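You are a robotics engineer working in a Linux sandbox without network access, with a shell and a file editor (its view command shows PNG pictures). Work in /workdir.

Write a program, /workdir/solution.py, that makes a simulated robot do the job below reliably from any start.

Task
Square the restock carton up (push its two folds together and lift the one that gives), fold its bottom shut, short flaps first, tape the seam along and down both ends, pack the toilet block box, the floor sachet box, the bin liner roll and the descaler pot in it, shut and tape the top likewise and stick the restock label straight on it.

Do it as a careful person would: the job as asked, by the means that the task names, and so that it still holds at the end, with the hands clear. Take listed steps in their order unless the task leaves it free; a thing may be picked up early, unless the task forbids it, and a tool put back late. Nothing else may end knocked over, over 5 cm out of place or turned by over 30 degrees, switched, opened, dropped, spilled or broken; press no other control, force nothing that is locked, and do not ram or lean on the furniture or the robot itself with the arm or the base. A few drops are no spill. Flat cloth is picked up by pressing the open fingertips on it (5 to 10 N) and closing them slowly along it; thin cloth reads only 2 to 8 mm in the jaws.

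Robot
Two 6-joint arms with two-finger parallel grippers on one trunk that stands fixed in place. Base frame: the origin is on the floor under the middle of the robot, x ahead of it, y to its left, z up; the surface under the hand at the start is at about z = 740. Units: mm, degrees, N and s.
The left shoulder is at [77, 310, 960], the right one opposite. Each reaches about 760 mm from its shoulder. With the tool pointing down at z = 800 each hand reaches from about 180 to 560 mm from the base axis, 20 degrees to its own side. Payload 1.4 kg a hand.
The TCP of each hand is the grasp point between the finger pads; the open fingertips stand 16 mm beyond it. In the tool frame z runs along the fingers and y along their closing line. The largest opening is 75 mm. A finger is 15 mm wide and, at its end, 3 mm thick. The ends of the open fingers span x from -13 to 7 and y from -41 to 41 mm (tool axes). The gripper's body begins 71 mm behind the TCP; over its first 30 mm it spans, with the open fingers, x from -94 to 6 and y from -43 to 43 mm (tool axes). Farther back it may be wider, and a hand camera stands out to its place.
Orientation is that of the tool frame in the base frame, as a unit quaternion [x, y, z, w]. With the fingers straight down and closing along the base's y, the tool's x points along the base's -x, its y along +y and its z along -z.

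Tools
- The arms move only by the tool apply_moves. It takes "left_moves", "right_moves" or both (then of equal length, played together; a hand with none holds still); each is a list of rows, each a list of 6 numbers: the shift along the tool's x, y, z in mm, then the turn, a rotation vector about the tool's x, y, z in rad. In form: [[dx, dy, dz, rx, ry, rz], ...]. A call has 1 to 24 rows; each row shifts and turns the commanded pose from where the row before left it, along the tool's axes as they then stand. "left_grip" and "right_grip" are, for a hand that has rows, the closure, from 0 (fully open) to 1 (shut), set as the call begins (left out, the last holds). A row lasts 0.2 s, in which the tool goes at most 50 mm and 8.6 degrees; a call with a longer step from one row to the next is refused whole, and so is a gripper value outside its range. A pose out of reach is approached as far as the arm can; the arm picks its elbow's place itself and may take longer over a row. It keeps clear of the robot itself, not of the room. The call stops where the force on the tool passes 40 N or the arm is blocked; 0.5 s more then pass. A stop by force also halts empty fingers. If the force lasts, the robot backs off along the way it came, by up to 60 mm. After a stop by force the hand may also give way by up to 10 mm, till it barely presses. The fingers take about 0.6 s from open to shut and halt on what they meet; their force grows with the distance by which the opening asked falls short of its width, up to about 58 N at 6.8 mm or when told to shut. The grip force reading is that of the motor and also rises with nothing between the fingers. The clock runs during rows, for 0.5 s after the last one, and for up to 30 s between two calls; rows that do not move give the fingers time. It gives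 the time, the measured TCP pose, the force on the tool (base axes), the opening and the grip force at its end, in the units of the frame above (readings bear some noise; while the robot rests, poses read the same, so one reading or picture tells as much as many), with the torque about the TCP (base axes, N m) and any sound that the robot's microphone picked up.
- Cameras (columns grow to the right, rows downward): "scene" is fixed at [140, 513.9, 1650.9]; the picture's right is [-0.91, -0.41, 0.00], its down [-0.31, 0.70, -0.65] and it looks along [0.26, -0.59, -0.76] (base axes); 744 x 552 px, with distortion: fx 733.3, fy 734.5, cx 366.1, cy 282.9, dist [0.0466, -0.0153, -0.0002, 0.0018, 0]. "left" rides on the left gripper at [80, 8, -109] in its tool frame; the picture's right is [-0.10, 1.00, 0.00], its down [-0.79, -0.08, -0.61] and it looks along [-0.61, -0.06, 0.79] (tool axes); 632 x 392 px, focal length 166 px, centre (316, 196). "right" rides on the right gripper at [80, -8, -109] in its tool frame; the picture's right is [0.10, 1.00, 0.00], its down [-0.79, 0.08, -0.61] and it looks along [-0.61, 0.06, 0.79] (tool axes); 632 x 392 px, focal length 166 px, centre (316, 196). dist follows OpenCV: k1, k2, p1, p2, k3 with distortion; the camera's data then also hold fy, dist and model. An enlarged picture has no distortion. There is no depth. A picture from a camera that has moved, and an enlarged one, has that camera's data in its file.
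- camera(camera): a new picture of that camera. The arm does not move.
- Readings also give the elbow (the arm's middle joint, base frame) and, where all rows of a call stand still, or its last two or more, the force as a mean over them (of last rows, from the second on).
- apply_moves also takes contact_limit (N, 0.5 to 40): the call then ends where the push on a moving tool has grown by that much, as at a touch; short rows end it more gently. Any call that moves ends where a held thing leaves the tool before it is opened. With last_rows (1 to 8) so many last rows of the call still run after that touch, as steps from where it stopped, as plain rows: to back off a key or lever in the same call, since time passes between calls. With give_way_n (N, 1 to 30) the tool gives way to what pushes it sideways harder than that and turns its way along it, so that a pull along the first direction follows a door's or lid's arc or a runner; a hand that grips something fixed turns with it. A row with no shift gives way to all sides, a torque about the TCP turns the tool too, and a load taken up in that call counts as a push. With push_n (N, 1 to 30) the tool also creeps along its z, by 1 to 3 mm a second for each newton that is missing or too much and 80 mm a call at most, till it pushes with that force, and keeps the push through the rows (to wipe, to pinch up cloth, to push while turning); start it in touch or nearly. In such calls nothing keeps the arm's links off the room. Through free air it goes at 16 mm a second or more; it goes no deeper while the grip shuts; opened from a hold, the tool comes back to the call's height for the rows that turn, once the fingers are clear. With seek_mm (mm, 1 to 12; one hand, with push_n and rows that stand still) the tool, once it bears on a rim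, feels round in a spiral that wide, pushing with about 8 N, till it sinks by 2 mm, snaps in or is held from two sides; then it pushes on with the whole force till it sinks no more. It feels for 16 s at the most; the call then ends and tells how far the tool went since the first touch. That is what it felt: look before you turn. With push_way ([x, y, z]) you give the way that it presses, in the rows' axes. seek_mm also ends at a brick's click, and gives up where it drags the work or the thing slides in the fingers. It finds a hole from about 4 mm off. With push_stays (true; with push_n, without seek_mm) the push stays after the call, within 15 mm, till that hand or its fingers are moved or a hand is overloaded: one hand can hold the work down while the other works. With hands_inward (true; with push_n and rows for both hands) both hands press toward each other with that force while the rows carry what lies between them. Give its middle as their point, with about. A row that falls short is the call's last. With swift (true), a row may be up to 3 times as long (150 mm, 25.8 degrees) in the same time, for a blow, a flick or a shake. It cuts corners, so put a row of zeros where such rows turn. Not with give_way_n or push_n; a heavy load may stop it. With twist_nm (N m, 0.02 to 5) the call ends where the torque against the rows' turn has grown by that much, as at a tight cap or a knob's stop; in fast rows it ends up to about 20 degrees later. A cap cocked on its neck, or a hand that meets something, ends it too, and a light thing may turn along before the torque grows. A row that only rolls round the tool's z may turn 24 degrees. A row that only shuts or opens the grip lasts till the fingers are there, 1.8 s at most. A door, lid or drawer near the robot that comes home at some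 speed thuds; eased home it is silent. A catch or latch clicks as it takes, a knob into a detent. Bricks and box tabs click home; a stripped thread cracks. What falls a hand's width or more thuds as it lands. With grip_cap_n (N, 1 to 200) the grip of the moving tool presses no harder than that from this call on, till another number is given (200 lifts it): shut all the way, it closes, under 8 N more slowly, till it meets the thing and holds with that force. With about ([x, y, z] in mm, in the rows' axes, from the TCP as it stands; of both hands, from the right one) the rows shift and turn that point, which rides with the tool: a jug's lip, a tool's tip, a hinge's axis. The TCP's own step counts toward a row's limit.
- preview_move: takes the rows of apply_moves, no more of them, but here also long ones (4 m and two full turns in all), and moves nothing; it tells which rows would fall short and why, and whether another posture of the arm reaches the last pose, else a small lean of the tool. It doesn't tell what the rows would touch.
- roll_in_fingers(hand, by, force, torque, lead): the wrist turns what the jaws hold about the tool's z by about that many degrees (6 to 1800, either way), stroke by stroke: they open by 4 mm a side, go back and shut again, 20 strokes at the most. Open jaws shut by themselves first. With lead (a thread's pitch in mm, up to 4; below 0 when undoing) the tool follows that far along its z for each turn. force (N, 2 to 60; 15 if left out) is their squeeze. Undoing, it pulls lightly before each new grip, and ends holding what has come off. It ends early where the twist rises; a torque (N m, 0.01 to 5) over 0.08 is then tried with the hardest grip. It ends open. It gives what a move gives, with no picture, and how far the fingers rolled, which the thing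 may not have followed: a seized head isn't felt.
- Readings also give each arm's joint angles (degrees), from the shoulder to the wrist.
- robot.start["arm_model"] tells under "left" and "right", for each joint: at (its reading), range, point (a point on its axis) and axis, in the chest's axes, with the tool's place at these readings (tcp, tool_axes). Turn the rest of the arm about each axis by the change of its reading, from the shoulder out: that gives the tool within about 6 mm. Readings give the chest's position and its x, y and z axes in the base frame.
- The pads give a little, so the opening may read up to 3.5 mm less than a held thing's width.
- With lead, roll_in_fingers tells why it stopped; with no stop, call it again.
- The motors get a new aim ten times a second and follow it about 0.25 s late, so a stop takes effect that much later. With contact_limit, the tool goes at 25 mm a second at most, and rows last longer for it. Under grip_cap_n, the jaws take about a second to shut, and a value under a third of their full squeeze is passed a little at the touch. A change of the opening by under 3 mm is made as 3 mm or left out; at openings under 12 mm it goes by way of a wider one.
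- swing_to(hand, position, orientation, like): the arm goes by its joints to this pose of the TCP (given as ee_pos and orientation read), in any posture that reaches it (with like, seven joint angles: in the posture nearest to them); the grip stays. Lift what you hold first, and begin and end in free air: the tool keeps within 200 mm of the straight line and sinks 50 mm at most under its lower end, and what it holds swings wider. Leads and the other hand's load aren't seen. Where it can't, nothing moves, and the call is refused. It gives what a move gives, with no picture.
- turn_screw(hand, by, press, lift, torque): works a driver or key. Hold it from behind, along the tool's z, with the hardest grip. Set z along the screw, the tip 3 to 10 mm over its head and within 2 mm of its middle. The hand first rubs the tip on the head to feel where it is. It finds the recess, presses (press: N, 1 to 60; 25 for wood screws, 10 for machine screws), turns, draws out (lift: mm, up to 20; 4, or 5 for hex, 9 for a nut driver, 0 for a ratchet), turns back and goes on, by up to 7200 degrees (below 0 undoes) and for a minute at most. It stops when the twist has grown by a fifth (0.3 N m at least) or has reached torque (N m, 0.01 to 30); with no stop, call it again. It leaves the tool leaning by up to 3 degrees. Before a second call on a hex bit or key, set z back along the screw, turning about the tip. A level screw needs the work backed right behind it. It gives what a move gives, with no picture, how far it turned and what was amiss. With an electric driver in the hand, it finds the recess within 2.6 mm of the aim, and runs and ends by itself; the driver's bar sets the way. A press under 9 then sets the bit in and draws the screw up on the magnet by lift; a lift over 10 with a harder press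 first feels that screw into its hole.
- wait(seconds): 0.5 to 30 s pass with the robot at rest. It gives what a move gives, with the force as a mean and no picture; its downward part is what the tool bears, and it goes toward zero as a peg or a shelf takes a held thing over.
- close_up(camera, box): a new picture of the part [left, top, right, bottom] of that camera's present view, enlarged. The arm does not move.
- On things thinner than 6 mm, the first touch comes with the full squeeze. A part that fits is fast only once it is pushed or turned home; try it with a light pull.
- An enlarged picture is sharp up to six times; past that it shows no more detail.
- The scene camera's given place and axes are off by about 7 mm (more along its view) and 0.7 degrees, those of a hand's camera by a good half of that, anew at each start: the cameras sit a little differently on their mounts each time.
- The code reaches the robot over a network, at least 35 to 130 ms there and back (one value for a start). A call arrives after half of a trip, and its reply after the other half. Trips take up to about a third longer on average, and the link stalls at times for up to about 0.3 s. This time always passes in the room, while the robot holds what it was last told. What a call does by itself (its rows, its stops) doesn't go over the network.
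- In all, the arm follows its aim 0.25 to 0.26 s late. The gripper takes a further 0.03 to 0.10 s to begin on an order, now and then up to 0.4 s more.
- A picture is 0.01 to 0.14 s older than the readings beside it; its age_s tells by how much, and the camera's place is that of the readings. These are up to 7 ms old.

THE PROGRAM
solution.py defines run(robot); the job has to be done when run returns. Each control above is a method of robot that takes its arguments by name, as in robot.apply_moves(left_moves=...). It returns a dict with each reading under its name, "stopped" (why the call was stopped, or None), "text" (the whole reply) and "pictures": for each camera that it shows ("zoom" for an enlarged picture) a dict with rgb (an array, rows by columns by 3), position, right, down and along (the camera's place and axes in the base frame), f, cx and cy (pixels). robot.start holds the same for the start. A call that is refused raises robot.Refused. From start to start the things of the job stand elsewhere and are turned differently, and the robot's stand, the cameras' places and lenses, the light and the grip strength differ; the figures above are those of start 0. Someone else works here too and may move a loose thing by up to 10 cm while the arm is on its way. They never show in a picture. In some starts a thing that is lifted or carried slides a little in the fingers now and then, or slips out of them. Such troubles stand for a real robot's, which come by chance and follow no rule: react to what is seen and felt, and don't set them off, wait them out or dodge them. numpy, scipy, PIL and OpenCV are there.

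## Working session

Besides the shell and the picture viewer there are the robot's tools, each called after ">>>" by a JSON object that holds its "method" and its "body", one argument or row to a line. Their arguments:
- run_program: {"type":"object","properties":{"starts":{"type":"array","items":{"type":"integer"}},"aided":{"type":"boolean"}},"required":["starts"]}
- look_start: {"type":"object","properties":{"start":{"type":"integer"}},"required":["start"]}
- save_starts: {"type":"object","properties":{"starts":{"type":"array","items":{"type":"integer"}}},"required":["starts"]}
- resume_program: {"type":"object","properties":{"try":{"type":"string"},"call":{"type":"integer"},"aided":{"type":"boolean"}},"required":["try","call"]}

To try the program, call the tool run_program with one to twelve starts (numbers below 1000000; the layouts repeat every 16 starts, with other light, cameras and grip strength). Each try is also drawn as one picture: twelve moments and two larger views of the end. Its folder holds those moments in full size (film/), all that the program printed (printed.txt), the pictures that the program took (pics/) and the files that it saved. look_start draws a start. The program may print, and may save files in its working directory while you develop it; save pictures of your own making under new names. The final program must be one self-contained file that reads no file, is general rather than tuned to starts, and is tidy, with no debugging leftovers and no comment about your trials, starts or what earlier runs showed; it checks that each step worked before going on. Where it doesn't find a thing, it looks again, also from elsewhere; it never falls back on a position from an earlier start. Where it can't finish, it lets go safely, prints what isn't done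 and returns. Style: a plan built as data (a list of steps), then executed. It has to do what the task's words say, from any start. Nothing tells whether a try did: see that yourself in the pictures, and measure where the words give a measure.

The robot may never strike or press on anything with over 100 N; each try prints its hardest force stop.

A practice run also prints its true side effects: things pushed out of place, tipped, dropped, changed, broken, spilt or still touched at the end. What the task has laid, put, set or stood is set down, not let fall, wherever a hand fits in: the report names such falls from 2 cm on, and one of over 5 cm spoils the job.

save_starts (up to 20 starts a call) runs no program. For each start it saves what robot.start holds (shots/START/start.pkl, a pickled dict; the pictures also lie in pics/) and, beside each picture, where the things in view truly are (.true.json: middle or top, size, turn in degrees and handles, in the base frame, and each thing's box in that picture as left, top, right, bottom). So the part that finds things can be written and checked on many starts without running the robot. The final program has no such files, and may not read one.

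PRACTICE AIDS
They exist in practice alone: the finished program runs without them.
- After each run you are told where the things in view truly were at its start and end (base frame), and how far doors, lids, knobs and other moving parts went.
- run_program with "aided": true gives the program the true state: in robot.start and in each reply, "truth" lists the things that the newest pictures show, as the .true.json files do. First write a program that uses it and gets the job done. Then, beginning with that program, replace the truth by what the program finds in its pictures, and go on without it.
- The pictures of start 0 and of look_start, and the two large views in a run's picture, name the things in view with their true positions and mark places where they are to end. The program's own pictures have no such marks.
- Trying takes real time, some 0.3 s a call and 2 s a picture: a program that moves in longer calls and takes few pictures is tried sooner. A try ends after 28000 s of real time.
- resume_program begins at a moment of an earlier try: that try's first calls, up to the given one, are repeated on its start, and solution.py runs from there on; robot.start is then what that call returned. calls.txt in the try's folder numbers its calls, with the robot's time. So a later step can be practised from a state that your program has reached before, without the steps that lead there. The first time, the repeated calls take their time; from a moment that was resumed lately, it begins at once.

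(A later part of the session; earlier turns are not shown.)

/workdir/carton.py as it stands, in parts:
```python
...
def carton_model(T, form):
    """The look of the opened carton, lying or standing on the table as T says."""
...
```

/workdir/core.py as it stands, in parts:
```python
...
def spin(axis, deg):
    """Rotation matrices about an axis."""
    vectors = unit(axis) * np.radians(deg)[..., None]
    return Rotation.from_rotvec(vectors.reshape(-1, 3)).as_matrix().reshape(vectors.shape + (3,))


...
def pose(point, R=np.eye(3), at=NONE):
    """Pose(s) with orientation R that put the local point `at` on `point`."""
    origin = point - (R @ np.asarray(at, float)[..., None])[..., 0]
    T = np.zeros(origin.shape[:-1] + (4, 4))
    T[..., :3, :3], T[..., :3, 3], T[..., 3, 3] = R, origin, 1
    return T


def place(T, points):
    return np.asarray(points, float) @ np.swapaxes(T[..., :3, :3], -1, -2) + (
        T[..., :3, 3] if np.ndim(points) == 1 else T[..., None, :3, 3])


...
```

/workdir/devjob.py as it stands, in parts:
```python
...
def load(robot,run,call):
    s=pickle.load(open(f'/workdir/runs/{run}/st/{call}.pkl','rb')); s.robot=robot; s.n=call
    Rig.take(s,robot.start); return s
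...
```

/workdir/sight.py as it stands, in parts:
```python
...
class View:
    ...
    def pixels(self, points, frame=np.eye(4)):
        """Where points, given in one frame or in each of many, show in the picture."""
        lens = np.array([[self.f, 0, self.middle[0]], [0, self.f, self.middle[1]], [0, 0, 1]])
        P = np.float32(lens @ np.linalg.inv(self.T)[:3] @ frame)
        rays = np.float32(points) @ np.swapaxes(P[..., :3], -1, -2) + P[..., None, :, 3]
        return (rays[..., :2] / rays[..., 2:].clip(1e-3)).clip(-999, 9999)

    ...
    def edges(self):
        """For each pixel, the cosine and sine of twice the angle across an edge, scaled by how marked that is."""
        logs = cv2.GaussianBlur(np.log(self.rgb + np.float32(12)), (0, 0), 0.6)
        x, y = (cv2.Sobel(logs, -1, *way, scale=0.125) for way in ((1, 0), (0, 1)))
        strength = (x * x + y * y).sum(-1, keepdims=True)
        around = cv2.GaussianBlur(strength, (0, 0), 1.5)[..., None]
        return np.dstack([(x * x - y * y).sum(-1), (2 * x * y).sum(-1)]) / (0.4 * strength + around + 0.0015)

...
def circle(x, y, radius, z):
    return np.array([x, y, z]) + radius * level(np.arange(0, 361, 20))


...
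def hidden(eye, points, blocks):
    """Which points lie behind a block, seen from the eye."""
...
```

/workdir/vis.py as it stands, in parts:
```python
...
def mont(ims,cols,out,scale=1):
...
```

>>> {"method": "run_program", "body": {
  "starts": [0,1,2,3,5,9,12,14],
  "aided": true
}}

```text
start 0: the program ran to its end; ended at 604 s after 342 calls; force stops 0; side effects: none; picture: runs/061_start0/film.png
truly, at the start (base frame, mm): restock carton middle [420.0, -135.0, 742.0], turned -90.0 degrees; toilet block box middle [415.0, 100.0, 760.0], turned 28.0 degrees; restock carton inside top [375.0, -135.0, 828.0], turned -90.0 degrees; floor sachet box middle [458.0, 237.0, 758.0], turned 58.0 degrees; bin liner roll middle [613.0, -26.0, 758.0], turned -118.0 degrees; descaler pot middle [323.0, 236.0, 760.0], turned -176.0 degrees; restock label middle [595.0, 115.0, 815.0], turned -90.0 degrees; restock carton back bottom flap middle [326.0, -305.0, 752.0], turned to 0.0 degrees (shut 90.0, open 0.0); red tape gun middle [449.0, -571.0, 769.0], turned 10.0 degrees; restock carton back wall middle [420.0, -305.0, 752.0], turned to 178.0 degrees (shut 90.0, open 0.0); restock carton back top flap middle [514.0, -305.0, 752.0], turned to 0.0 degrees (shut 90.0, open 0.0); restock carton front bottom flap middle [326.0, -135.0, 742.0], turned to 0.0 degrees (shut 90.0, open 0.0)
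truly, at the end (base frame, mm): restock carton middle [566.0, -5.0, 915.0], turned -1.0 degrees; toilet block box middle [396.0, 134.0, 760.0], turned 20.0 degrees; restock carton inside top [567.0, 39.0, 829.0], turned -1.0 degrees; floor sachet box middle [458.0, 237.0, 758.0], turned 58.0 degrees; bin liner roll middle [300.0, -496.0, 758.0], turned 138.0 degrees; descaler pot middle [323.0, 236.0, 760.0], turned -176.0 degrees; restock label middle [595.0, 115.0, 815.0], turned -90.0 degrees; restock carton left wall middle [444.0, -2.0, 829.0], turned to 90.2 degrees (shut 90.0, open 0.0); restock carton left bottom flap middle [488.0, 43.0, 828.0], turned to 89.9 degrees (shut 90.0, open 0.0); restock carton left top flap middle [442.0, -92.0, 828.0], turned to 1.3 degrees (shut 90.0, open 0.0); restock carton front top flap middle [564.0, -99.0, 915.0], turned to 0.1 degrees (shut 90.0, open 0.0); restock carton front bottom flap middle [567.0, 45.0, 872.0], turned to 90.1 degrees (shut 90.0, open 0.0); restock carton back bottom flap middle [566.0, 45.0, 785.0], turned to 89.8 degrees (shut 90.0, open 0.0); restock carton back wall middle [565.0, -5.0, 742.0], turned to 89.8 degrees (shut 90.0, open 0.0); restock carton back top flap middle [563.0, -99.0, 742.0], turned to 0.8 degrees (shut 90.0, open 0.0); restock carton right wall middle [687.0, -8.0, 828.0], turned to 90.2 degrees (shut 90.0, open 0.0)
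truly, parts that move: restock carton back bottom flap turns from 90 (shut) to 0 (open) degrees: 0 at the start, -3.8 to 89.9 on the way, 89.8 at the end; restock carton back wall turns from 90 (shut) to 0 (open) degrees: 178 at the start, 45 to 178 on the way, 89.8 at the end; restock carton back top flap turns from 90 (shut) to 0 (open) degrees: 0 at the start, 0 to 2.8 on the way, 0.8 at the end; restock carton front bottom flap turns from 90 (shut) to 0 (open) degrees: 0 at the start, -1.5 to 90.3 on the way, 90.1 at the end; restock carton left wall turns from 90 (shut) to 0 (open) degrees: 2 at the start, 2 to 135 on the way, 90.2 at the end; restock carton left bottom flap turns from 90 (shut) to 0 (open) degrees: 0 at the start, 0 to 139.7 on the way, 89.9 at the end; restock carton left top flap turns from 90 (shut) to 0 (open) degrees: 0 at the start, 0 to 2.9 on the way, 1.3 at the end; restock carton front top flap turns from 90 (shut) to 0 (open) degrees: 0 at the start, -4.1 to 1.6 on the way, 0.1 at the end
Could not make room for the carton: a pose is out of reach of the right arm.
Could not make room for the carton: the robot stopped: a pose was out of reach.
Could not make room for the carton: the robot stopped: a pose was out of reach.
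Could not stand it on its bottom: the carton was not where it had been.
Could not stand it on its bottom: the carton was not where it had been.
Could not stand it on its bottom: the flap is not in the jaws.
Could not stand it on its bottom: the carton was not where it had been.

start 1: the program ran to its end; ended at 826 s after 439 calls; force stops 0; side effects: toilet blocks is still touched; picture: runs/061_start1/film.png
truly, at the start (base frame, mm): restock carton middle [494.0, -76.0, 742.0], turned -60.0 degrees; toilet block box middle [417.0, 139.0, 760.0], turned -17.0 degrees; restock carton inside top [456.0, -98.0, 828.0], turned -60.0 degrees; floor sachet box middle [554.0, 183.0, 758.0], turned 84.0 degrees; bin liner roll middle [458.0, 308.0, 758.0], turned -130.0 degrees; descaler pot middle [576.0, 290.0, 760.0], turned 150.0 degrees; restock label middle [748.0, 93.0, 815.0], turned -67.0 degrees; restock carton left bottom flap middle [399.0, -90.0, 749.0], turned to 0.0 degrees (shut 90.0, open 0.0); restock carton front bottom flap middle [413.0, -123.0, 742.0], turned to 0.0 degrees (shut 90.0, open 0.0); restock carton left wall middle [477.0, -46.0, 749.0], turned to 2.0 degrees (shut 90.0, open 0.0); restock carton back bottom flap middle [497.0, -270.0, 752.0], turned to 0.0 degrees (shut 90.0, open 0.0); restock carton left top flap middle [555.0, -1.0, 749.0], turned to 0.0 degrees (shut 90.0, open 0.0); restock carton back wall middle [578.0, -224.0, 752.0], turned to 178.0 degrees (shut 90.0, open 0.0); restock carton front top flap middle [576.0, -30.0, 742.0], turned to 0.0 degrees (shut 90.0, open 0.0); restock carton back top flap middle [660.0, -177.0, 752.0], turned to 0.0 degrees (shut 90.0, open 0.0)
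truly, at the end (base frame, mm): restock carton middle [549.0, -108.0, 792.0], turned -80.0 degrees; toilet block box middle [499.0, -215.0, 1054.0], turned -85.0 degrees; restock carton inside top [464.0, -124.0, 748.0], turned -80.0 degrees; floor sachet box middle [395.0, 358.0, 758.0], turned 40.0 degrees; bin liner roll middle [458.0, 308.0, 758.0], turned -130.0 degrees; descaler pot middle [576.0, 290.0, 760.0], turned 150.0 degrees; restock label middle [748.0, 93.0, 815.0], turned -67.0 degrees; restock carton right top flap middle [486.0, -247.0, 882.0], turned to 0.1 degrees (shut 90.0, open 0.0); restock carton front top flap middle [550.0, -108.0, 886.0], turned to -0.9 degrees (shut 90.0, open 0.0); restock carton back top flap middle [380.0, -145.0, 886.0], turned to 0.0 degrees (shut 90.0, open 0.0); restock carton left top flap middle [442.0, -7.0, 882.0], turned to 0.0 degrees (shut 90.0, open 0.0); restock carton right wall middle [486.0, -247.0, 792.0], turned to 87.8 degrees (shut 90.0, open 0.0); restock carton back wall middle [380.0, -145.0, 792.0], turned to 92.2 degrees (shut 90.0, open 0.0); restock carton right bottom flap middle [477.0, -205.0, 746.0], turned to 89.8 degrees (shut 90.0, open 0.0); restock carton front bottom flap middle [507.0, -116.0, 742.0], turned to 90.1 degrees (shut 90.0, open 0.0); restock carton back bottom flap middle [422.0, -138.0, 742.0], turned to 90.1 degrees (shut 90.0, open 0.0)
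truly, parts that move: restock carton left bottom flap turns from 90 (shut) to 0 (open) degrees: 0 at the start, 0 to 140.2 on the way, 89.8 at the end; restock carton front bottom flap turns from 90 (shut) to 0 (open) degrees: 0 at the start, -1.5 to 90.3 on the way, 90.1 at the end; restock carton left wall turns from 90 (shut) to 0 (open) degrees: 2 at the start, 2 to 135 on the way, 87.8 at the end; restock carton back bottom flap turns from 90 (shut) to 0 (open) degrees: 0 at the start, -6.5 to 90.3 on the way, 90.1 at the end; restock carton left top flap turns from 90 (shut) to 0 (open) degrees: 0 at the start, 0 to 0.1 on the way, 0 at the end; restock carton back wall turns from 90 (shut) to 0 (open) degrees: 178 at the start, 45 to 178 on the way, 92.2 at the end; restock carton front top flap turns from 90 (shut) to 0 (open) degrees: 0 at the start, -1.7 to 2.4 on the way, -0.9 at the end; restock carton back top flap turns from 90 (shut) to 0 (open) degrees: 0 at the start, -0.6 to 2.7 on the way, 0 at the end
Could not square the carton up: the robot stopped: stopped in row 3 (right hand): the arm was blocked; the commanded pose is now the measured one.
Could not stand it on its bottom: the carton was not where it had been.
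Could not pack the toilet block box: the carton was not where it had been.
Could not pack the toilet block box: the carton was not where it had been.
Could not pack the toilet block box: the carton was not where it had been.
Could not pack the toilet block box: the carton was not where it had been.
Could not pack the toilet block box: the carton was not where it had been.

start 2: the program ran to its end; ended at 730 s after 387 calls; force stops 0; side effects: toilet blocks is still touched; picture: runs/061_start2/film.png
truly, at the start (base frame, mm): restock carton middle [373.0, -120.0, 742.0], turned -97.0 degrees; toilet block box middle [296.0, 132.0, 760.0], turned -75.0 degrees; restock carton inside top [329.0, -114.0, 828.0], turned -97.0 degrees; floor sachet box middle [403.0, 83.0, 758.0], turned -142.0 degrees; bin liner roll middle [275.0, 302.0, 758.0], turned -86.0 degrees; descaler pot middle [372.0, 310.0, 760.0], turned 21.0 degrees; restock label middle [579.0, 194.0, 815.0], turned -105.0 degrees; restock carton left bottom flap middle [288.0, -74.0, 749.0], turned to 0.0 degrees (shut 90.0, open 0.0); restock carton front bottom flap middle [280.0, -108.0, 742.0], turned to 0.0 degrees (shut 90.0, open 0.0); restock carton left wall middle [378.0, -85.0, 749.0], turned to 2.0 degrees (shut 90.0, open 0.0); restock carton back bottom flap middle [258.0, -277.0, 752.0], turned to 0.0 degrees (shut 90.0, open 0.0); label feeder middle [604.0, 187.0, 777.0], turned -105.0 degrees; restock carton left top flap middle [467.0, -97.0, 749.0], turned to 0.0 degrees (shut 90.0, open 0.0); restock carton front top flap middle [466.0, -132.0, 742.0], turned to 0.0 degrees (shut 90.0, open 0.0); restock carton back wall middle [352.0, -288.0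, 752.0], turned to 178.0 degrees (shut 90.0, open 0.0); restock carton right bottom flap middle [258.0, -312.0, 745.0], turned to -0.0 degrees (shut 90.0, open 0.0)
truly, at the end (base frame, mm): restock carton middle [514.0, -138.0, 792.0], turned -72.0 degrees; toilet block box middle [318.0, -271.0, 1036.0], turned -130.0 degrees; restock carton inside top [432.0, -165.0, 748.0], turned -72.0 degrees; floor sachet box middle [395.0, 178.0, 758.0], turned 60.0 degrees; bin liner roll middle [275.0, 302.0, 758.0], turned -86.0 degrees; descaler pot middle [372.0, 310.0, 760.0], turned 21.0 degrees; restock label middle [579.0, 194.0, 815.0], turned -105.0 degrees; restock carton back top flap middle [354.0, -197.0, 887.0], turned to 3.1 degrees (shut 90.0, open 0.0); restock carton right top flap middle [471.0, -283.0, 883.0], turned to 0.7 degrees (shut 90.0, open 0.0); restock carton back wall middle [351.0, -198.0, 793.0], turned to 92.1 degrees (shut 90.0, open 0.0); restock carton left top flap middle [395.0, -53.0, 883.0], turned to 1.2 degrees (shut 90.0, open 0.0); restock carton front top flap middle [515.0, -138.0, 886.0], turned to -1.2 degrees (shut 90.0, open 0.0); restock carton right wall middle [470.0, -284.0, 793.0], turned to 87.9 degrees (shut 90.0, open 0.0); restock carton back bottom flap middle [392.0, -185.0, 742.0], turned to 89.8 degrees (shut 90.0, open 0.0); restock carton right bottom flap middle [456.0, -243.0, 746.0], turned to 89.7 degrees (shut 90.0, open 0.0); restock carton left wall middle [394.0, -52.0, 793.0], turned to 87.9 degrees (shut 90.0, open 0.0)
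truly, parts that move: restock carton left bottom flap turns from 90 (shut) to 0 (open) degrees: 0 at the start, 0 to 139 on the way, 89.7 at the end; restock carton front bottom flap turns from 90 (shut) to 0 (open) degrees: 0 at the start, -1.5 to 90.3 on the way, 90 at the end; restock carton left wall turns from 90 (shut) to 0 (open) degrees: 2 at the start, 2 to 135 on the way, 87.9 at the end; restock carton back bottom flap turns from 90 (shut) to 0 (open) degrees: 0 at the start, -4.4 to 90.1 on the way, 89.8 at the end; restock carton left top flap turns from 90 (shut) to 0 (open) degrees: 0 at the start, 0 to 1.2 on the way, 1.2 at the end; restock carton front top flap turns from 90 (shut) to 0 (open) degrees: 0 at the start, -2.1 to 2.2 on the way, -1.2 at the end; restock carton back wall turns from 90 (shut) to 0 (open) degrees: 178 at the start, 45 to 178 on the way, 92.1 at the end; restock carton right bottom flap turns from 90 (shut) to 0 (open) degrees: -0 at the start, -0 to 136.8 on the way, 89.7 at the end
Could not lay the carton on its side: the carton has not turned.
Could not lay the carton on its side: the carton has not turned.
Could not stand it on its bottom: the carton was not where it had been.
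Could not pack the toilet block box: the carton was not where it had been.
Could not pack the toilet block box: the carton was not where it had been.
Could not pack the toilet block box: the carton was not where it had been.
Could not pack the toilet block box: the carton was not where it had been.

start 3: the program ran to its end; ended at 302 s after 172 calls; force stops 0; side effects: none; picture: runs/061_start3/film.png
truly, at the start (base frame, mm): restock carton middle [445.0, -81.0, 742.0], turned -95.0 degrees; toilet block box middle [295.0, 161.0, 760.0], turned 71.0 degrees; restock carton inside top [400.0, -77.0, 828.0], turned -95.0 degrees; floor sachet box middle [407.0, 116.0, 758.0], turned -104.0 degrees; bin liner roll middle [286.0, 319.0, 758.0], turned -54.0 degrees; descaler pot middle [471.0, 304.0, 760.0], turned 151.0 degrees; restock label middle [610.0, 218.0, 815.0], turned -121.0 degrees; restock carton front bottom flap middle [351.0, -72.0, 742.0], turned to 0.0 degrees (shut 90.0, open 0.0); restock carton left bottom flap middle [359.0, -37.0, 749.0], turned to 0.0 degrees (shut 90.0, open 0.0); restock carton back bottom flap middle [335.0, -241.0, 752.0], turned to 0.0 degrees (shut 90.0, open 0.0); restock carton left wall middle [448.0, -46.0, 749.0], turned to 2.0 degrees (shut 90.0, open 0.0); restock carton right bottom flap middle [336.0, -276.0, 745.0], turned to -0.0 degrees (shut 90.0, open 0.0); restock carton back wall middle [429.0, -250.0, 752.0], turned to 178.0 degrees (shut 90.0, open 0.0); restock carton right wall middle [425.0, -285.0, 745.0], turned to 2.0 degrees (shut 90.0, open 0.0); restock carton left top flap middle [538.0, -54.0, 749.0], turned to 0.0 degrees (shut 90.0, open 0.0); restock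 carton front top flap middle [538.0, -90.0, 742.0], turned to 0.0 degrees (shut 90.0, open 0.0)
truly, at the end (base frame, mm): restock carton middle [425.0, -129.0, 742.0], turned -103.0 degrees; toilet block box middle [295.0, 161.0, 760.0], turned 71.0 degrees; restock carton inside top [381.0, -119.0, 828.0], turned -103.0 degrees; floor sachet box middle [394.0, 178.0, 758.0], turned 60.0 degrees; bin liner roll middle [286.0, 319.0, 758.0], turned -54.0 degrees; descaler pot middle [471.0, 304.0, 760.0], turned 151.0 degrees; restock label middle [610.0, 218.0, 815.0], turned -121.0 degrees; restock carton right wall middle [394.0, -257.0, 828.0], turned to 83.2 degrees (shut 90.0, open 0.0); restock carton right bottom flap middle [307.0, -237.0, 828.0], turned to -0.0 degrees (shut 90.0, open 0.0); restock carton back wall middle [420.0, -148.0, 914.0], turned to 96.8 degrees (shut 90.0, open 0.0); restock carton right top flap middle [482.0, -278.0, 828.0], turned to -0.0 degrees (shut 90.0, open 0.0); restock carton back bottom flap middle [329.0, -127.0, 914.0], turned to 0.0 degrees (shut 90.0, open 0.0); restock carton back top flap middle [511.0, -170.0, 914.0], turned to 0.0 degrees (shut 90.0, open 0.0); red tape gun middle [458.0, -499.0, 769.0], turned 26.0 degrees; restock carton front bottom flap middle [333.0, -107.0, 742.0], turned to 0.1 degrees (shut 90.0, open 0.0); restock carton front top flap middle [516.0, -151.0, 743.0], turned to 1.1 degrees (shut 90.0, open 0.0)
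truly, parts that move: restock carton front bottom flap turns from 90 (shut) to 0 (open) degrees: 0 at the start, 0 to 0.1 on the way, 0.1 at the end; restock carton left bottom flap turns from 90 (shut) to 0 (open) degrees: 0 at the start, 0 to 0 on the way, 0 at the end; restock carton back bottom flap turns from 90 (shut) to 0 (open) degrees: 0 at the start, 0 to 0 on the way, 0 at the end; restock carton left wall turns from 90 (shut) to 0 (open) degrees: 2 at the start, 2 to 135 on the way, 83.2 at the end; restock carton right bottom flap turns from 90 (shut) to 0 (open) degrees: -0 at the start, -0 to -0 on the way, -0 at the end; restock carton back wall turns from 90 (shut) to 0 (open) degrees: 178 at the start, 45 to 178 on the way, 96.8 at the end; restock carton right wall turns from 90 (shut) to 0 (open) degrees: 2 at the start, 2 to 135 on the way, 83.2 at the end; restock carton left top flap turns from 90 (shut) to 0 (open) degrees: 0 at the start, 0 to 0 on the way, 0 at the end
Could not stand it bottom up: the carton was not where it had been.
Could not stand it bottom up: the carton was not where it had been.
Could not stand it bottom up: the carton was not where it had been.
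Could not stand it bottom up: the carton was not where it had been.
Could not stand it bottom up: the carton was not where it had been.
Not done: stand it bottom up; lay the tape gun ready; fold the short bottom flaps in; bend the near bottom flap over them; shut the near bottom flap; bend the far bottom flap; shut the far bottom flap; tape the bottom; lay the carton on its side; stand it on its bottom; pack the toilet block box; pack the floor sachet box; pack the bin liner roll; pack the descaler pot; lay the tape gun ready; fold the short top flaps in; bend the near top flap over them; shut the near top flap; bend the far top flap; shut the far top flap; tape the top; put the tape gun back; turn the carton for the label; peel the label off; lay the label on the carton; press the label down; draw the hands clear.

start 5: the program ran to its end; ended at 436 s after 263 calls; force stops 0; side effects: none; picture: runs/061_start5/film.png
truly, at the start (base frame, mm): restock carton middle [327.0, -169.0, 742.0], turned -147.0 degrees; toilet block box middle [483.0, 9.0, 760.0], turned -18.0 degrees; restock carton inside top [302.0, -131.0, 828.0], turned -147.0 degrees; floor sachet box middle [623.0, 205.0, 758.0], turned -138.0 degrees; bin liner roll middle [642.0, -16.0, 758.0], turned -151.0 degrees; descaler pot middle [421.0, 92.0, 760.0], turned 120.0 degrees; restock label middle [727.0, -107.0, 815.0], turned -164.0 degrees; restock carton left wall middle [356.0, -150.0, 749.0], turned to 2.0 degrees (shut 90.0, open 0.0); restock carton left bottom flap middle [307.0, -74.0, 749.0], turned to 0.0 degrees (shut 90.0, open 0.0); restock carton front bottom flap middle [275.0, -90.0, 742.0], turned to 0.0 degrees (shut 90.0, open 0.0); restock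 carton left top flap middle [405.0, -225.0, 749.0], turned to 0.0 degrees (shut 90.0, open 0.0); restock carton front top flap middle [378.0, -247.0, 742.0], turned to 0.0 degrees (shut 90.0, open 0.0); restock carton back wall middle [184.0, -261.0, 752.0], turned to 178.0 degrees (shut 90.0, open 0.0); restock carton back bottom flap middle [133.0, -183.0, 752.0], turned to 0.0 degrees (shut 90.0, open 0.0); restock carton back top flap middle [236.0, -340.0, 752.0], turned to 0.0 degrees (shut 90.0, open 0.0); carton leaflet middle [493.0, -480.0, 873.0], turned -135.0 degrees
truly, at the end (base frame, mm): restock carton middle [335.0, -142.0, 742.0], turned -117.0 degrees; toilet block box middle [-52.0, -542.0, 760.0], turned 160.0 degrees; restock carton inside top [295.0, -122.0, 828.0], turned -117.0 degrees; floor sachet box middle [623.0, 205.0, 758.0], turned -138.0 degrees; bin liner roll middle [116.0, -770.0, 758.0], turned 179.0 degrees; descaler pot middle [440.0, 134.0, 761.0], turned 116.0 degrees; restock label middle [727.0, -107.0, 815.0], turned -164.0 degrees; restock carton right top flap middle [323.0, -365.0, 745.0], turned to -0.0 degrees (shut 90.0, open 0.0); restock carton back wall middle [259.0, -294.0, 752.0], turned to 178.0 degrees (shut 90.0, open 0.0); restock carton back top flap middle [342.0, -336.0, 752.0], turned to 0.0 degrees (shut 90.0, open 0.0); restock carton back bottom flap middle [175.0, -251.0, 752.0], turned to 0.0 degrees (shut 90.0, open 0.0); red tape gun middle [153.0, -572.0, 769.0], turned -47.0 degrees; carton leaflet middle [495.0, -489.0, 873.0], turned -136.0 degrees; restock carton left wall middle [351.0, -110.0, 749.0], turned to 2.0 degrees (shut 90.0, open 0.0); restock carton left top flap middle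 [431.0, -151.0, 749.0], turned to 0.0 degrees (shut 90.0, open 0.0); restock carton front top flap middle [419.0, -184.0, 742.0], turned to 0.1 degrees (shut 90.0, open 0.0)
truly, parts that move: restock carton left wall turns from 90 (shut) to 0 (open) degrees: 2 at the start, 2 to 2 on the way, 2 at the end; restock carton left bottom flap turns from 90 (shut) to 0 (open) degrees: 0 at the start, 0 to 0.3 on the way, 0.1 at the end; restock carton front bottom flap turns from 90 (shut) to 0 (open) degrees: 0 at the start, 0 to 0.1 on the way, 0.1 at the end; restock carton left top flap turns from 90 (shut) to 0 (open) degrees: 0 at the start, 0 to 0 on the way, 0 at the end; restock carton front top flap turns from 90 (shut) to 0 (open) degrees: 0 at the start, 0 to 0.1 on the way, 0.1 at the end; restock carton back wall turns from 90 (shut) to 0 (open) degrees: 178 at the start, 178 to 178 on the way, 178 at the end; restock carton back bottom flap turns from 90 (shut) to 0 (open) degrees: 0 at the start, 0 to 0 on the way, 0 at the end; restock carton back top flap turns from 90 (shut) to 0 (open) degrees: 0 at the start, 0 to 0 on the way, 0 at the end
Could not make room for the carton: there is no place to square the carton up.
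Could not make room for the carton: the descaler pot was not where it had been.
Could not square the carton up: the flat carton was not where it had been.
Could not square the carton up: the flat carton was not where it had been.
Could not square the carton up: the flat carton was not where it had been.
Could not square the carton up: the flat carton was not where it had been.
Could not square the carton up: the flat carton was not where it had been.

start 9: the program ran to its end; ended at 637 s after 351 calls; force stops 0; side effects: toilet blocks is still touched; picture: runs/061_start9/film.png
truly, at the start (base frame, mm): restock carton middle [520.0, -235.0, 742.0], turned -90.0 degrees; toilet block box middle [388.0, -42.0, 760.0], turned -91.0 degrees; restock carton inside top [475.0, -235.0, 828.0], turned -90.0 degrees; floor sachet box middle [515.0, -21.0, 758.0], turned 132.0 degrees; bin liner roll middle [508.0, 161.0, 758.0], turned -145.0 degrees; descaler pot middle [609.0, 25.0, 760.0], turned 66.0 degrees; restock label middle [695.0, 15.0, 815.0], turned -90.0 degrees; restock carton left bottom flap middle [430.0, -200.0, 749.0], turned to 0.0 degrees (shut 90.0, open 0.0); restock carton front bottom flap middle [426.0, -235.0, 742.0], turned to 0.0 degrees (shut 90.0, open 0.0); restock carton left wall middle [520.0, -200.0, 749.0], turned to 2.0 degrees (shut 90.0, open 0.0); restock carton back bottom flap middle [426.0, -405.0, 752.0], turned to 0.0 degrees (shut 90.0, open 0.0); restock carton back wall middle [520.0, -405.0, 752.0], turned to 178.0 degrees (shut 90.0, open 0.0); restock carton left top flap middle [610.0, -200.0, 749.0], turned to 0.0 degrees (shut 90.0, open 0.0); restock carton front top flap middle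 [614.0, -235.0, 742.0], turned to 0.0 degrees (shut 90.0, open 0.0); restock carton back top flap middle [614.0, -405.0, 752.0], turned to 0.0 degrees (shut 90.0, open 0.0)
truly, at the end (base frame, mm): restock carton middle [547.0, -117.0, 792.0], turned -84.0 degrees; toilet block box middle [443.0, -271.0, 1051.0], turned 72.0 degrees; restock carton inside top [461.0, -126.0, 748.0], turned -84.0 degrees; floor sachet box middle [616.0, 224.0, 758.0], turned 160.0 degrees; bin liner roll middle [508.0, 161.0, 758.0], turned -145.0 degrees; descaler pot middle [568.0, 90.0, 761.0], turned 66.0 degrees; restock label middle [695.0, 15.0, 815.0], turned -90.0 degrees; restock carton right top flap middle [474.0, -250.0, 882.0], turned to -0.0 degrees (shut 90.0, open 0.0); restock carton back top flap middle [376.0, -141.0, 886.0], turned to 0.7 degrees (shut 90.0, open 0.0); restock carton front top flap middle [549.0, -117.0, 886.0], turned to -1.5 degrees (shut 90.0, open 0.0); restock carton right wall middle [474.0, -250.0, 792.0], turned to 87.8 degrees (shut 90.0, open 0.0); restock carton back wall middle [375.0, -141.0, 792.0], turned to 92.2 degrees (shut 90.0, open 0.0); restock carton left top flap middle [449.0, -7.0, 882.0], turned to -0.1 degrees (shut 90.0, open 0.0); restock carton right bottom flap middle [468.0, -207.0, 746.0], turned to 89.8 degrees (shut 90.0, open 0.0); restock carton back bottom flap middle [418.0, -136.0, 742.0], turned to 90.1 degrees (shut 90.0, open 0.0); restock carton front bottom flap middle [504.0, -121.0, 742.0], turned to 90.1 degrees (shut 90.0, open 0.0)
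truly, parts that move: restock carton left bottom flap turns from 90 (shut) to 0 (open) degrees: 0 at the start, 0 to 141.3 on the way, 89.9 at the end; restock carton front bottom flap turns from 90 (shut) to 0 (open) degrees: 0 at the start, -1.5 to 90.3 on the way, 90.1 at the end; restock carton left wall turns from 90 (shut) to 0 (open) degrees: 2 at the start, 2 to 135 on the way, 87.8 at the end; restock carton back bottom flap turns from 90 (shut) to 0 (open) degrees: 0 at the start, -4.4 to 90.3 on the way, 90.1 at the end; restock carton back wall turns from 90 (shut) to 0 (open) degrees: 178 at the start, 45 to 178 on the way, 92.2 at the end; restock carton left top flap turns from 90 (shut) to 0 (open) degrees: 0 at the start, -0.2 to 0 on the way, -0.1 at the end; restock carton front top flap turns from 90 (shut) to 0 (open) degrees: 0 at the start, -1.5 to 1.7 on the way, -1.5 at the end; restock carton back top flap turns from 90 (shut) to 0 (open) degrees: 0 at the start, -0.2 to 2.2 on the way, 0.7 at the end
Could not square the carton up: the robot stopped: stopped in row 8 (right hand): the arm was blocked; the commanded pose is now the measured one.
Could not stand it bottom up: the flap is not in the jaws.
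Could not pack the toilet block box: the carton was not where it had been.
Could not pack the toilet block box: a pose is out of reach of the right arm.
Could not pack the toilet block box: the carton was not where it had been.
While letting go: a pose is out of reach of the right arm.
While letting go: a pose is out of reach of the right arm.

start 12: the program ran to its end; ended at 316 s after 197 calls; force stops 0; side effects: none; picture: runs/061_start12/film.png
truly, at the start (base frame, mm): toilet block box middle [375.0, -35.0, 760.0], turned -2.0 degrees; restock carton inside top [425.0, -235.0, 828.0], turned -90.0 degrees; floor sachet box middle [507.0, -65.0, 758.0], turned 15.0 degrees; bin liner roll middle [332.0, 86.0, 758.0], turned 68.0 degrees; descaler pot middle [549.0, 46.0, 760.0], turned 6.0 degrees; restock label middle [645.0, 15.0, 815.0], turned -90.0 degrees; restock carton left bottom flap middle [380.0, -200.0, 749.0], turned to 0.0 degrees (shut 90.0, open 0.0); restock carton front bottom flap middle [376.0, -235.0, 742.0], turned to 0.0 degrees (shut 90.0, open 0.0); restock carton left wall middle [470.0, -200.0, 749.0], turned to 2.0 degrees (shut 90.0, open 0.0); restock carton back bottom flap middle [376.0, -405.0, 752.0], turned to 0.0 degrees (shut 90.0, open 0.0); restock carton right bottom flap middle [380.0, -440.0, 745.0], turned to -0.0 degrees (shut 90.0, open 0.0); restock carton back wall middle [470.0, -405.0, 752.0], turned to 178.0 degrees (shut 90.0, open 0.0); restock carton left top flap middle [560.0, -200.0, 749.0], turned to 0.0 degrees (shut 90.0, open 0.0); restock carton front top flap middle [564.0, -235.0, 742.0], turned to 0.0 degrees (shut 90.0, open 0.0); restock carton right wall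 middle [470.0, -440.0, 745.0], turned to 2.0 degrees (shut 90.0, open 0.0); restock carton back top flap middle [564.0, -405.0, 752.0], turned to 0.0 degrees (shut 90.0, open 0.0)
truly, at the end (base frame, mm): restock carton middle [470.0, -235.0, 742.0], turned -90.0 degrees; toilet block box middle [487.0, 137.0, 760.0], turned 41.0 degrees; restock carton inside top [425.0, -235.0, 828.0], turned -90.0 degrees; floor sachet box middle [431.0, 220.0, 758.0], turned 21.0 degrees; bin liner roll middle [347.0, 134.0, 758.0], turned 119.0 degrees; descaler pot middle [616.0, 180.0, 761.0], turned 7.0 degrees; restock label middle [645.0, 15.0, 815.0], turned -90.0 degrees; restock carton back bottom flap middle [376.0, -405.0, 752.0], turned to 0.0 degrees (shut 90.0, open 0.0); restock carton right bottom flap middle [380.0, -440.0, 745.0], turned to -0.0 degrees (shut 90.0, open 0.0); restock carton back wall middle [470.0, -405.0, 752.0], turned to 178.0 degrees (shut 90.0, open 0.0); restock carton right wall middle [470.0, -440.0, 745.0], turned to 2.0 degrees (shut 90.0, open 0.0); restock carton right top flap middle [560.0, -440.0, 745.0], turned to -0.0 degrees (shut 90.0, open 0.0); restock carton back top flap middle [564.0, -405.0, 752.0], turned to 0.0 degrees (shut 90.0, open 0.0); restock carton front bottom flap middle [376.0, -235.0, 742.0], turned to 0.0 degrees (shut 90.0, open 0.0); red tape gun middle [499.0, -671.0, 769.0], turned 10.0 degrees; restock carton left bottom flap middle [380.0, -200.0, 749.0], turned to 0.0 degrees (shut 90.0, open 0.0)
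truly, parts that move: restock carton left bottom flap turns from 90 (shut) to 0 (open) degrees: 0 at the start, 0 to 0 on the way, 0 at the end; restock carton front bottom flap turns from 90 (shut) to 0 (open) degrees: 0 at the start, 0 to 0 on the way, 0 at the end; restock carton left wall turns from 90 (shut) to 0 (open) degrees: 2 at the start, 2 to 2 on the way, 2 at the end; restock carton back bottom flap turns from 90 (shut) to 0 (open) degrees: 0 at the start, 0 to 0 on the way, 0 at the end; restock carton right bottom flap turns from 90 (shut) to 0 (open) degrees: -0 at the start, -0 to -0 on the way, -0 at the end; restock carton back wall turns from 90 (shut) to 0 (open) degrees: 178 at the start, 178 to 178 on the way, 178 at the end; restock carton left top flap turns from 90 (shut) to 0 (open) degrees: 0 at the start, 0 to 0 on the way, 0 at the end; restock carton front top flap turns from 90 (shut) to 0 (open) degrees: 0 at the start, 0 to 0 on the way, 0 at the end
Could not square the carton up: the flat carton was not where it had been.
Could not square the carton up: the flat carton was not where it had been.
Could not square the carton up: the flat carton was not where it had been.
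Could not square the carton up: the flat carton was not where it had been.
Could not square the carton up: the flat carton was not where it had been.
Not done: square the carton up; stand it bottom up; lay the tape gun ready; fold the short bottom flaps in; bend the near bottom flap over them; shut the near bottom flap; bend the far bottom flap; shut the far bottom flap; tape the bottom; lay the carton on its side; stand it on its bottom; pack the toilet block box; pack the floor sachet box; pack the bin liner roll; pack the descaler pot; lay the tape gun ready; fold the short top flaps in; bend the near top flap over them; shut the near top flap; bend the far top flap; shut the far top flap; tape the top; put the tape gun back; turn the carton for the label; peel the label off; lay the label on the carton; press the label down; draw the hands clear.

start 14: the program ran to its end; ended at 540 s after 287 calls; force stops 0; side effects: restock carton front bottom is still touched; picture: runs/061_start14/film.png
truly, at the start (base frame, mm): restock carton middle [373.0, -67.0, 742.0], turned -66.0 degrees; toilet block box middle [300.0, 134.0, 760.0], turned -165.0 degrees; restock carton inside top [332.0, -85.0, 828.0], turned -66.0 degrees; floor sachet box middle [419.0, 158.0, 758.0], turned -141.0 degrees; bin liner roll middle [518.0, 317.0, 758.0], turned 11.0 degrees; descaler pot middle [269.0, 247.0, 760.0], turned -105.0 degrees; restock label middle [583.0, 125.0, 815.0], turned -106.0 degrees; restock carton left bottom flap middle [277.0, -71.0, 749.0], turned to 0.0 degrees (shut 90.0, open 0.0); restock carton front bottom flap middle [287.0, -105.0, 742.0], turned to 0.0 degrees (shut 90.0, open 0.0); restock carton left wall middle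 [359.0, -35.0, 749.0], turned to 2.0 degrees (shut 90.0, open 0.0); restock carton left top flap middle [441.0, 2.0, 749.0], turned to 0.0 degrees (shut 90.0, open 0.0); restock carton front top flap middle [459.0, -29.0, 742.0], turned to 0.0 degrees (shut 90.0, open 0.0); restock carton back bottom flap middle [356.0, -260.0, 752.0], turned to 0.0 degrees (shut 90.0, open 0.0); restock carton back wall middle [442.0, -222.0, 752.0], turned to 178.0 degrees (shut 90.0, open 0.0); restock carton right bottom flap middle [374.0, -291.0, 745.0], turned to -0.0 degrees (shut 90.0, open 0.0); restock carton right wall middle [456.0, -254.0, 745.0], turned to 2.0 degrees (shut 90.0, open 0.0)
truly, at the end (base frame, mm): restock carton middle [420.0, -92.0, 876.0], turned -5.0 degrees; toilet block box middle [258.0, -319.0, 760.0], turned 99.0 degrees; restock carton inside top [427.0, -5.0, 921.0], turned -5.0 degrees; floor sachet box middle [419.0, 158.0, 758.0], turned -141.0 degrees; bin liner roll middle [518.0, 317.0, 758.0], turned 11.0 degrees; descaler pot middle [269.0, 247.0, 760.0], turned -105.0 degrees; restock label middle [583.0, 125.0, 815.0], turned -106.0 degrees; restock carton front bottom flap middle [420.0, -90.0, 970.0], turned to 1.6 degrees (shut 90.0, open 0.0); restock carton left bottom flap middle [341.0, -5.0, 966.0], turned to 1.2 degrees (shut 90.0, open 0.0); restock carton left wall middle [341.0, -5.0, 876.0], turned to 65.5 degrees (shut 90.0, open 0.0); restock carton back bottom flap middle [503.0, 60.0, 970.0], turned to 0.9 degrees (shut 90.0, open 0.0); restock carton front top flap middle [420.0, -92.0, 783.0], turned to -0.0 degrees (shut 90.0, open 0.0); restock carton right bottom flap middle [583.0, -26.0, 966.0], turned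 to 0.2 degrees (shut 90.0, open 0.0); restock carton left top flap middle [341.0, -5.0, 787.0], turned to 0.4 degrees (shut 90.0, open 0.0); restock carton back wall middle [503.0, 61.0, 876.0], turned to 114.5 degrees (shut 90.0, open 0.0); restock carton right wall middle [583.0, -26.0, 876.0], turned to 65.5 degrees (shut 90.0, open 0.0)
truly, parts that move: restock carton left bottom flap turns from 90 (shut) to 0 (open) degrees: 0 at the start, -3.9 to 3.4 on the way, 1.2 at the end; restock carton front bottom flap turns from 90 (shut) to 0 (open) degrees: 0 at the start, -2.4 to 6.1 on the way, 1.6 at the end; restock carton left wall turns from 90 (shut) to 0 (open) degrees: 2 at the start, 2 to 135 on the way, 65.5 at the end; restock carton left top flap turns from 90 (shut) to 0 (open) degrees: 0 at the start, 0 to 1.1 on the way, 0.4 at the end; restock carton front top flap turns from 90 (shut) to 0 (open) degrees: 0 at the start, -3.1 to 1.4 on the way, -0 at the end; restock carton back bottom flap turns from 90 (shut) to 0 (open) degrees: 0 at the start, -4.6 to 2 on the way, 0.9 at the end; restock carton back wall turns from 90 (shut) to 0 (open) degrees: 178 at the start, 45 to 178 on the way, 114.5 at the end; restock carton right bottom flap turns from 90 (shut) to 0 (open) degrees: -0 at the start, -0 to 2.9 on the way, 0.2 at the end
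Could not square the carton up: the robot stopped: a pose was out of reach.
Could not fold the short bottom flaps in: the carton is not to be found.
Could not fold the short bottom flaps in: the carton is not to be found.
While letting go: the carton is not to be found.
While letting go: the carton is not to be found.
Could not bend the near bottom flap over them: the right hand cannot reach to hold the short flaps.
Could not bend the near bottom flap over them: the flap is not in the jaws.
```

```bash
cd /workdir; for s in 0 1 2 3 5 9 12 14; do echo "== $s"; grep -B3 "TROUBLE.*\(was not where\|not to be found\)" runs/061_start$s/log.txt | grep "  see" | sed 's/\[ */[/g; s/\. /  /g; s/\.\]/]/g; s/  */ /g' | cut -c1-100 | head -7; done
```

```text
== 0
 see 23 carton 1 [518 -70 827] 88 [65 11] ERR [17 -55 -2] -89.0
 see 24 carton 1 [518 -28 827] 88 [70 19] ERR [17 -13 -2] -89.5
 see 26 carton 1 [520 -63 827] 90 [66 14] ERR [20 -48 -2] -87.7
 see 27 carton 2 [513 -83 827] 85 [70 25] ERR [12 -68 -2] 87.9
 see 31 carton 1 [583 -53 827] 88 [66 8] ERR [18 -48 -1] 89.5
 see 32 carton 2 [579 -70 827] 87 [72 22] ERR [14 -64 -1] 87.9
== 1
 see 19 carton 1 [505 -131 827] 106 [69 14] ERR [6 -3 -2] -0.6
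 see 20 carton 1 [505 -139 827] 106 [71 22] ERR [6 -11 -2] -0.9
 see 26 carton 1 [467 -131 793] 100 [62 20] ERR [3 -4 1] -1.6
 see 29 carton 1 [466 -131 793] 103 [62 21] ERR [1 -4 1] 1.7
 see 32 carton 1 [464 -130 793] 103 [61 21] ERR [0 -3 1] 2.2
 see 35 carton 1 [467 -133 793] 107 [65 12] ERR [3 -6 1] 5.4
 see 36 carton 2 [466 -131 793] 105 [68 18] ERR [2 -4 1] 3.6
== 2
 see 18 carton 1 [392 -105 827] 74 [64 16] ERR [1 7 -1] 6.6
 see 19 carton 1 [394 -103 827] 71 [65 24] ERR [2 8 -2] 3.1
 see 24 carton 1 [408 -131 793] 107 [66 30] ERR [-1 -1 0] 0.7
 see 27 carton 1 [408 -131 793] 107 [64 30] ERR [-0 -1 0] 0.8
 see 30 carton 1 [408 -131 793] 106 [63 28] ERR [-1 -0 0] -0.0
 see 33 carton 1 [523 -122 793] 83 [39 10] ERR [91 47 1] -25.5
 see 34 carton 2 [434 -168 793] 111 [49 20] ERR [1 1 1] 2.0
== 3
 see 13 carton 1 [423 -141 827] 80 [68 15] ERR [1 -1 -2] 3.5
 see 14 carton 1 [422 -142 827] 77 [67 21] ERR [1 -3 -0] 0.9
 see 16 carton 1 [426 -139 827] 80 [73 12] ERR [3 1 -2] 3.3
 see 17 carton 1 [423 -132 827] 78 [68 24] ERR [1 8 -0] 1.6
 see 19 carton 1 [427 -138 827] 81 [70 13] ERR [5 2 -2] 4.9
 see 20 carton 1 [425 -131 827] 78 [68 25] ERR [4 9 -0] 1.4
 see 22 carton 1 [435 -137 827] 76 [71 14] ERR [13 3 -2] -0.5
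== 5
 see 17 descaler pot 1 [395 60 760] 0 [41 15] ERR [14 26 -0] 64.0
 see 18 descaler pot 2 [371 24 760] 0 [89 52] ERR [-2 1 -0] 64.0
 see 24 flat carton 2 [345 -146 742] 66 [64 22] ERR [10 -4 0] 2.5
 see 25 flat carton 2 [332 -147 742] 64 [61 32] ERR [-3 -5 0] 0.7
 see 27 flat carton 2 [348 -147 742] 67 [62 19] ERR [13 -5 0] 4.1
 see 28 flat carton 2 [339 -143 742] 64 [64 30] ERR [4 -1 0] 0.6
 see 30 flat carton 2 [343 -147 742] 66 [63 20] ERR [8 -5 0] 2.8
== 9
 see 23 carton 1 [462 -109 793] 92 [29 9] ERR [1 19 0] -5.1
 see 24 carton 1 [461 -128 793] 94 [56 25] ERR [-1 1 1] -2.3
 see 29 carton 1 [459 -127 793] 97 [51 35] ERR [-2 1 0] -0.4
== 12
 see 14 flat carton 2 [474 -231 742] 92 [76 19] ERR [4 4 0] 2.1
 see 15 flat carton 2 [475 -246 742] 90 [75 36] ERR [5 -11 0] -0.1
 see 17 flat carton 2 [474 -235 742] 94 [73 21] ERR [4 -0 0] 4.1
 see 18 flat carton 2 [475 -246 742] 91 [75 35] ERR [5 -11 0] 1.0
 see 20 flat carton 2 [476 -233 742] 94 [75 20] ERR [6 2 0] 3.8
 see 21 flat carton 2 [475 -245 742] 90 [74 37] ERR [5 -10 0] 0.2
 see 23 flat carton 2 [476 -233 742] 94 [72 20] ERR [6 2 0] 4.0
== 14
 see 18 carton 4 [406 -45 876] 151 [73 10] ERR [-29 23 -3] 12.5
 see 19 carton 4 [433 -60 876] 144 [72 10] ERR [-4 27 -3] 4.7
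 see 20 carton 4 [417 -63 876] 147 [78 10] ERR [-20 23 -3] 8.4
 see 23 carton 4 [385 -171 876] 159 [76 5] ERR [-6 -138 -4] -23.6
 see 24 carton 4 [345 -211 876] 122 [71 8] ERR [-47 -165 1] -61.0
 see 25 carton 4 [360 -150 876] 70 [68 10] ERR [-32 -104 1] 67.0
 see 27 carton 2 [307 -22 876] 98 [74 16] ERR [-81 16 -2] -81.9
```

```bash
cd /workdir; cat ov2.py; for s in 0 1 2 3 9 14; do echo "== $s"; awk '/^#####/{k=$2} /  see .* carton/{print k,$0}' runs/061_start$s/log.txt | sed 's/\[ */[/g; s/\. /  /g; s/\.\]/]/g; s/  */ /g; s/ see / #/; s/ carton//; s/\[[0-9 -]*\] [-0-9]* \[/[/; s/ERR //' | head -16 | paste -sd'|' ; done
```

```text
"""ov2.py RUN n...: overlay of saved sightings"""
from devjob import *
from vis import mont
def overlay(d,T=None,model=None):
    ims=[]; T=d['T'] if T is None else T
    m=model or (carton_model(d['guess'],d['upper'],d['lower'],d['corner']) if d['name']=='carton' else MODELS[d['name']])
    for v in d['views']:
        im=v.rgb.copy(); vis=~hidden(place(np.linalg.inv(T),v.T[:3,3]),m.edges,m.blocks)
        for p in v.pixels(m.edges[vis],T): cv2.circle(im,(int(p[0]),int(p[1])),1,(0,255,255),-1)
        im[v.open==0]//=2
        pal=np.uint8([(200,200,120),(120,60,20),(255,255,255),(0,0,0),(0,0,255),(0,255,0),(255,255,0),(255,0,0),(255,128,0),(128,128,128)])
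        ims+=[im,pal[v.colours],np.uint8(np.linalg.norm(v.edges,axis=-1).clip(0,1)*255)[...,None].repeat(3,-1)]
    return ims
if __name__=='__main__':
    ims=[]
    for n in sys.argv[2:]: ims+=overlay(pickle.load(open(f'runs/{sys.argv[1]}/see/{n}.pkl','rb')))
    mont(ims,3,'v/a.png',.8)
== 0
1 #3 flat 1 [78 39] [-0 1 0] 0.2|1 #5 flat 1 [77 40] [0 -0 0] 0.2|1 #7 flat 1 [77 38] [-1 5 0] 0.0|2 #9 flat 2 [73 28] [8 -7 0] -1.2|2 #10 1 [72 23] [-11 -1 -4] -1.7|3 #11 1 [65 20] [3 4 -2] 2.4|3 #12 1 [59 41] [3 2 0] 2.9|5 #14 2 [78 29] [8 -1 -0] -1.7|6 #15 2 [76 30] [4 -2 -0] 1.6|7 #16 2 [79 35] [2 -1 -0] 0.7|9 #17 2 [80 19] [-5 -0 -0] 0.8|10 #19 1 [71 28] [5 -0 -0] 0.3|11 #20 2 [59 16] [-52 -73 -2] -88.7|11 #21 4 [73 10] [22 -19 -2] 81.0|11 #22 4 [63 20] [9 -73 -2] -89.9|12 #23 1 [65 11] [17 -55 -2] -89.0
== 1
1 #3 flat 2 [75 28] [5 -0 0] -0.7|2 #4 flat 2 [74 27] [15 2 0] -3.4|2 #5 flat 2 [80 43] [-2 4 0] 0.0|2 #7 flat 2 [70 29] [9 0 0] 0.2|2 #8 2 [77 23] [-1 8 -2] 1.2|3 #9 1 [66 22] [-5 10 -1] 0.0|3 #10 1 [54 21] [4 3 0] 0.4|5 #12 2 [75 21] [8 -4 -0] 0.1|6 #13 2 [81 23] [4 1 -0] -1.2|7 #14 2 [80 23] [4 -5 -0] 2.1|9 #15 2 [81 20] [-6 -2 -0] 5.1|10 #17 1 [69 23] [5 5 -0] 0.1|11 #18 2 [69 37] [6 3 -2] -0.8|12 #19 1 [69 14] [6 -3 -2] -0.6|12 #20 1 [71 22] [6 -11 -2] -0.9|12 #21 1 [68 24] [-1 3 -2] 3.2
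== 2
2 #2 flat 2 [70 33] [4 -1 0] 0.5|2 #3 1 [68 32] [1 3 -4] -1.0|3 #4 1 [56 20] [6 2 -2] 1.5|3 #5 1 [58 33] [2 3 -1] 5.0|5 #7 2 [77 26] [7 -2 -0] -0.7|6 #8 2 [82 35] [3 1 -0] 0.7|7 #9 2 [79 29] [2 -3 -0] 1.7|9 #10 2 [80 30] [-2 0 -0] 1.5|10 #12 1 [70 25] [1 3 -0] 0.0|11 #13 2 [70 22] [4 6 -9] -0.7|11 #14 1 [77 30] [2 1 -0] -0.8|11 #15 2 [68 18] [5 11 -10] -1.5|11 #16 1 [76 31] [-3 4 -0] -0.5|11 #17 2 [56 24] [-1 14 -26] 1.0|12 #18 1 [64 16] [1 7 -1] 6.6|12 #19 1 [65 24] [2 8 -2] 3.1
== 3
0 #5 flat 24 [88 42] [-2 -2 0] 0.0|2 #11 flat 2 [70 28] [5 -11 0] 1.4|2 #12 1 [70 31] [1 9 -4] -0.2|3 #13 1 [68 15] [1 -1 -2] 3.5|3 #14 1 [67 21] [1 -3 -0] 0.9|3 #15 1 [76 24] [3 4 -4] -3.7|3 #16 1 [73 12] [3 1 -2] 3.3|3 #17 1 [68 24] [1 8 -0] 1.6|3 #18 1 [73 23] [-1 6 -4] -1.0|3 #19 1 [70 13] [5 2 -2] 4.9|3 #20 1 [68 25] [4 9 -0] 1.4|3 #21 1 [73 25] [-2 2 -4] -0.6|3 #22 1 [71 14] [13 3 -2] -0.5|3 #23 1 [68 26] [4 8 -0] 1.8|3 #24 1 [72 25] [2 5 -4] -3.3|3 #25 1 [69 13] [8 -13 -2] -0.6
== 9
2 #4 flat 2 [72 26] [5 2 0] -0.0|2 #5 flat 1 [76 43] [-2 5 0] -0.2|2 #6 flat 2 [71 27] [6 1 0] 0.5|2 #7 1 [69 28] [-80 13 -2] -0.1|3 #8 1 [53 17] [-72 10 -2] 2.9|3 #9 1 [71 22] [-0 13 -2] 1.7|3 #10 1 [63 35] [-5 11 -1] -0.0|3 #11 1 [47 34] [-1 7 -1] 0.7|5 #13 2 [77 23] [2 -6 -0] 1.6|6 #14 2 [76 27] [3 -2 -1] -0.1|7 #15 2 [80 25] [-1 -2 -0] 2.1|9 #16 2 [76 21] [-6 -3 -0] 0.4|10 #18 1 [68 24] [3 -1 -0] 0.3|11 #19 2 [74 32] [0 -6 -2] -0.7|12 #20 1 [55 28] [-3 4 -2] 0.5|12 #21 1 [59 22] [3 4 1] -1.1
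== 14
0 #5 flat 24 [89 43] [1 -1 0] -0.5|2 #11 flat 2 [72 36] [-2 4 0] -1.3|2 #12 flat 1 [77 40] [-3 3 0] 0.0|2 #13 flat 2 [76 28] [5 -6 0] -2.8|2 #14 1 [69 35] [-3 4 -4] 0.9|3 #15 1 [67 24] [-5 3 -2] 0.8|3 #16 1 [57 26] [5 -5 0] 3.3|5 #17 2 [68 3] [-11 -18 -8] -18.7|5 #18 4 [73 10] [-29 23 -3] 12.5|5 #19 4 [72 10] [-4 27 -3] 4.7|5 #20 4 [78 10] [-20 23 -3] 8.4|5 #21 1 [66 21] [-19 9 -3] -17.5|5 #22 2 [62 6] [35 -69 -4] -42.6|5 #23 4 [76 5] [-6 -138 -4] -23.6|5 #24 4 [71 8] [-47 -165 1] -61.0|5 #25 4 [68 10] [-32 -104 1] 67.0
```

```bash
cd /workdir; cat > ov2.py <<'EOF'
"""ov2.py RUN:n ...: overlay of saved sightings (cyan fit, red truth)"""
from devjob import *
from vis import mont
def truth_pose(d):
    T,Q=d['T'],d['Q']
    if Q is None or d['name']!='carton': return Q
    c=[Q@pose(NONE,R) for R in [np.eye(3),spin(UP,180),spin([1,0,0],180),spin([0,1,0],180)]]
    return max(c,key=lambda P:np.trace(P[:3,:3].T@d['guess'][:3,:3]))
def true_form(d):
    return d['form']
def overlay(d,full=0):
    ims=[]
    m=carton_model(d['guess'],d['form']) if d['name']=='carton' else MODELS[d['name']]
    for v in d['views'][:2]:
        im=v.rgb.copy()
        for T,c in((d['T'],(0,255,255)),(truth_pose(d),(255,0,0))):
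            if T is None: continue
            vis=~hidden(place(np.linalg.inv(T),v.T[:3,3]),m.edges,m.blocks)
            for p in v.pixels(m.edges[vis],T): cv2.circle(im,(int(p[0]),int(p[1])),1,c,-1)
        im[v.open==0]//=2
        ims+=[im]+[np.uint8(np.linalg.norm(v.edges,axis=-1).clip(0,1)*255)[...,None].repeat(3,-1)]*full
    return ims
def get(a):
    r,n=a.split(':'); r=r if '_' in r else sorted(x for x in os.listdir('runs') if x.endswith('_start'+r))[-1]
    return pickle.load(open(f'runs/{r}/see/{n}.pkl','rb'))
if __name__=='__main__':
    ims=[]
    for a in sys.argv[1:]: ims+=overlay(get(a),int(os.environ.get('E',0)))
    mont(ims,int(os.environ.get('C',2)),'v/a.png',float(os.environ.get('S',1)))
EOF
python3 ov2.py 12:14 12:15 3:13 3:14
```

```text
(no output)
```

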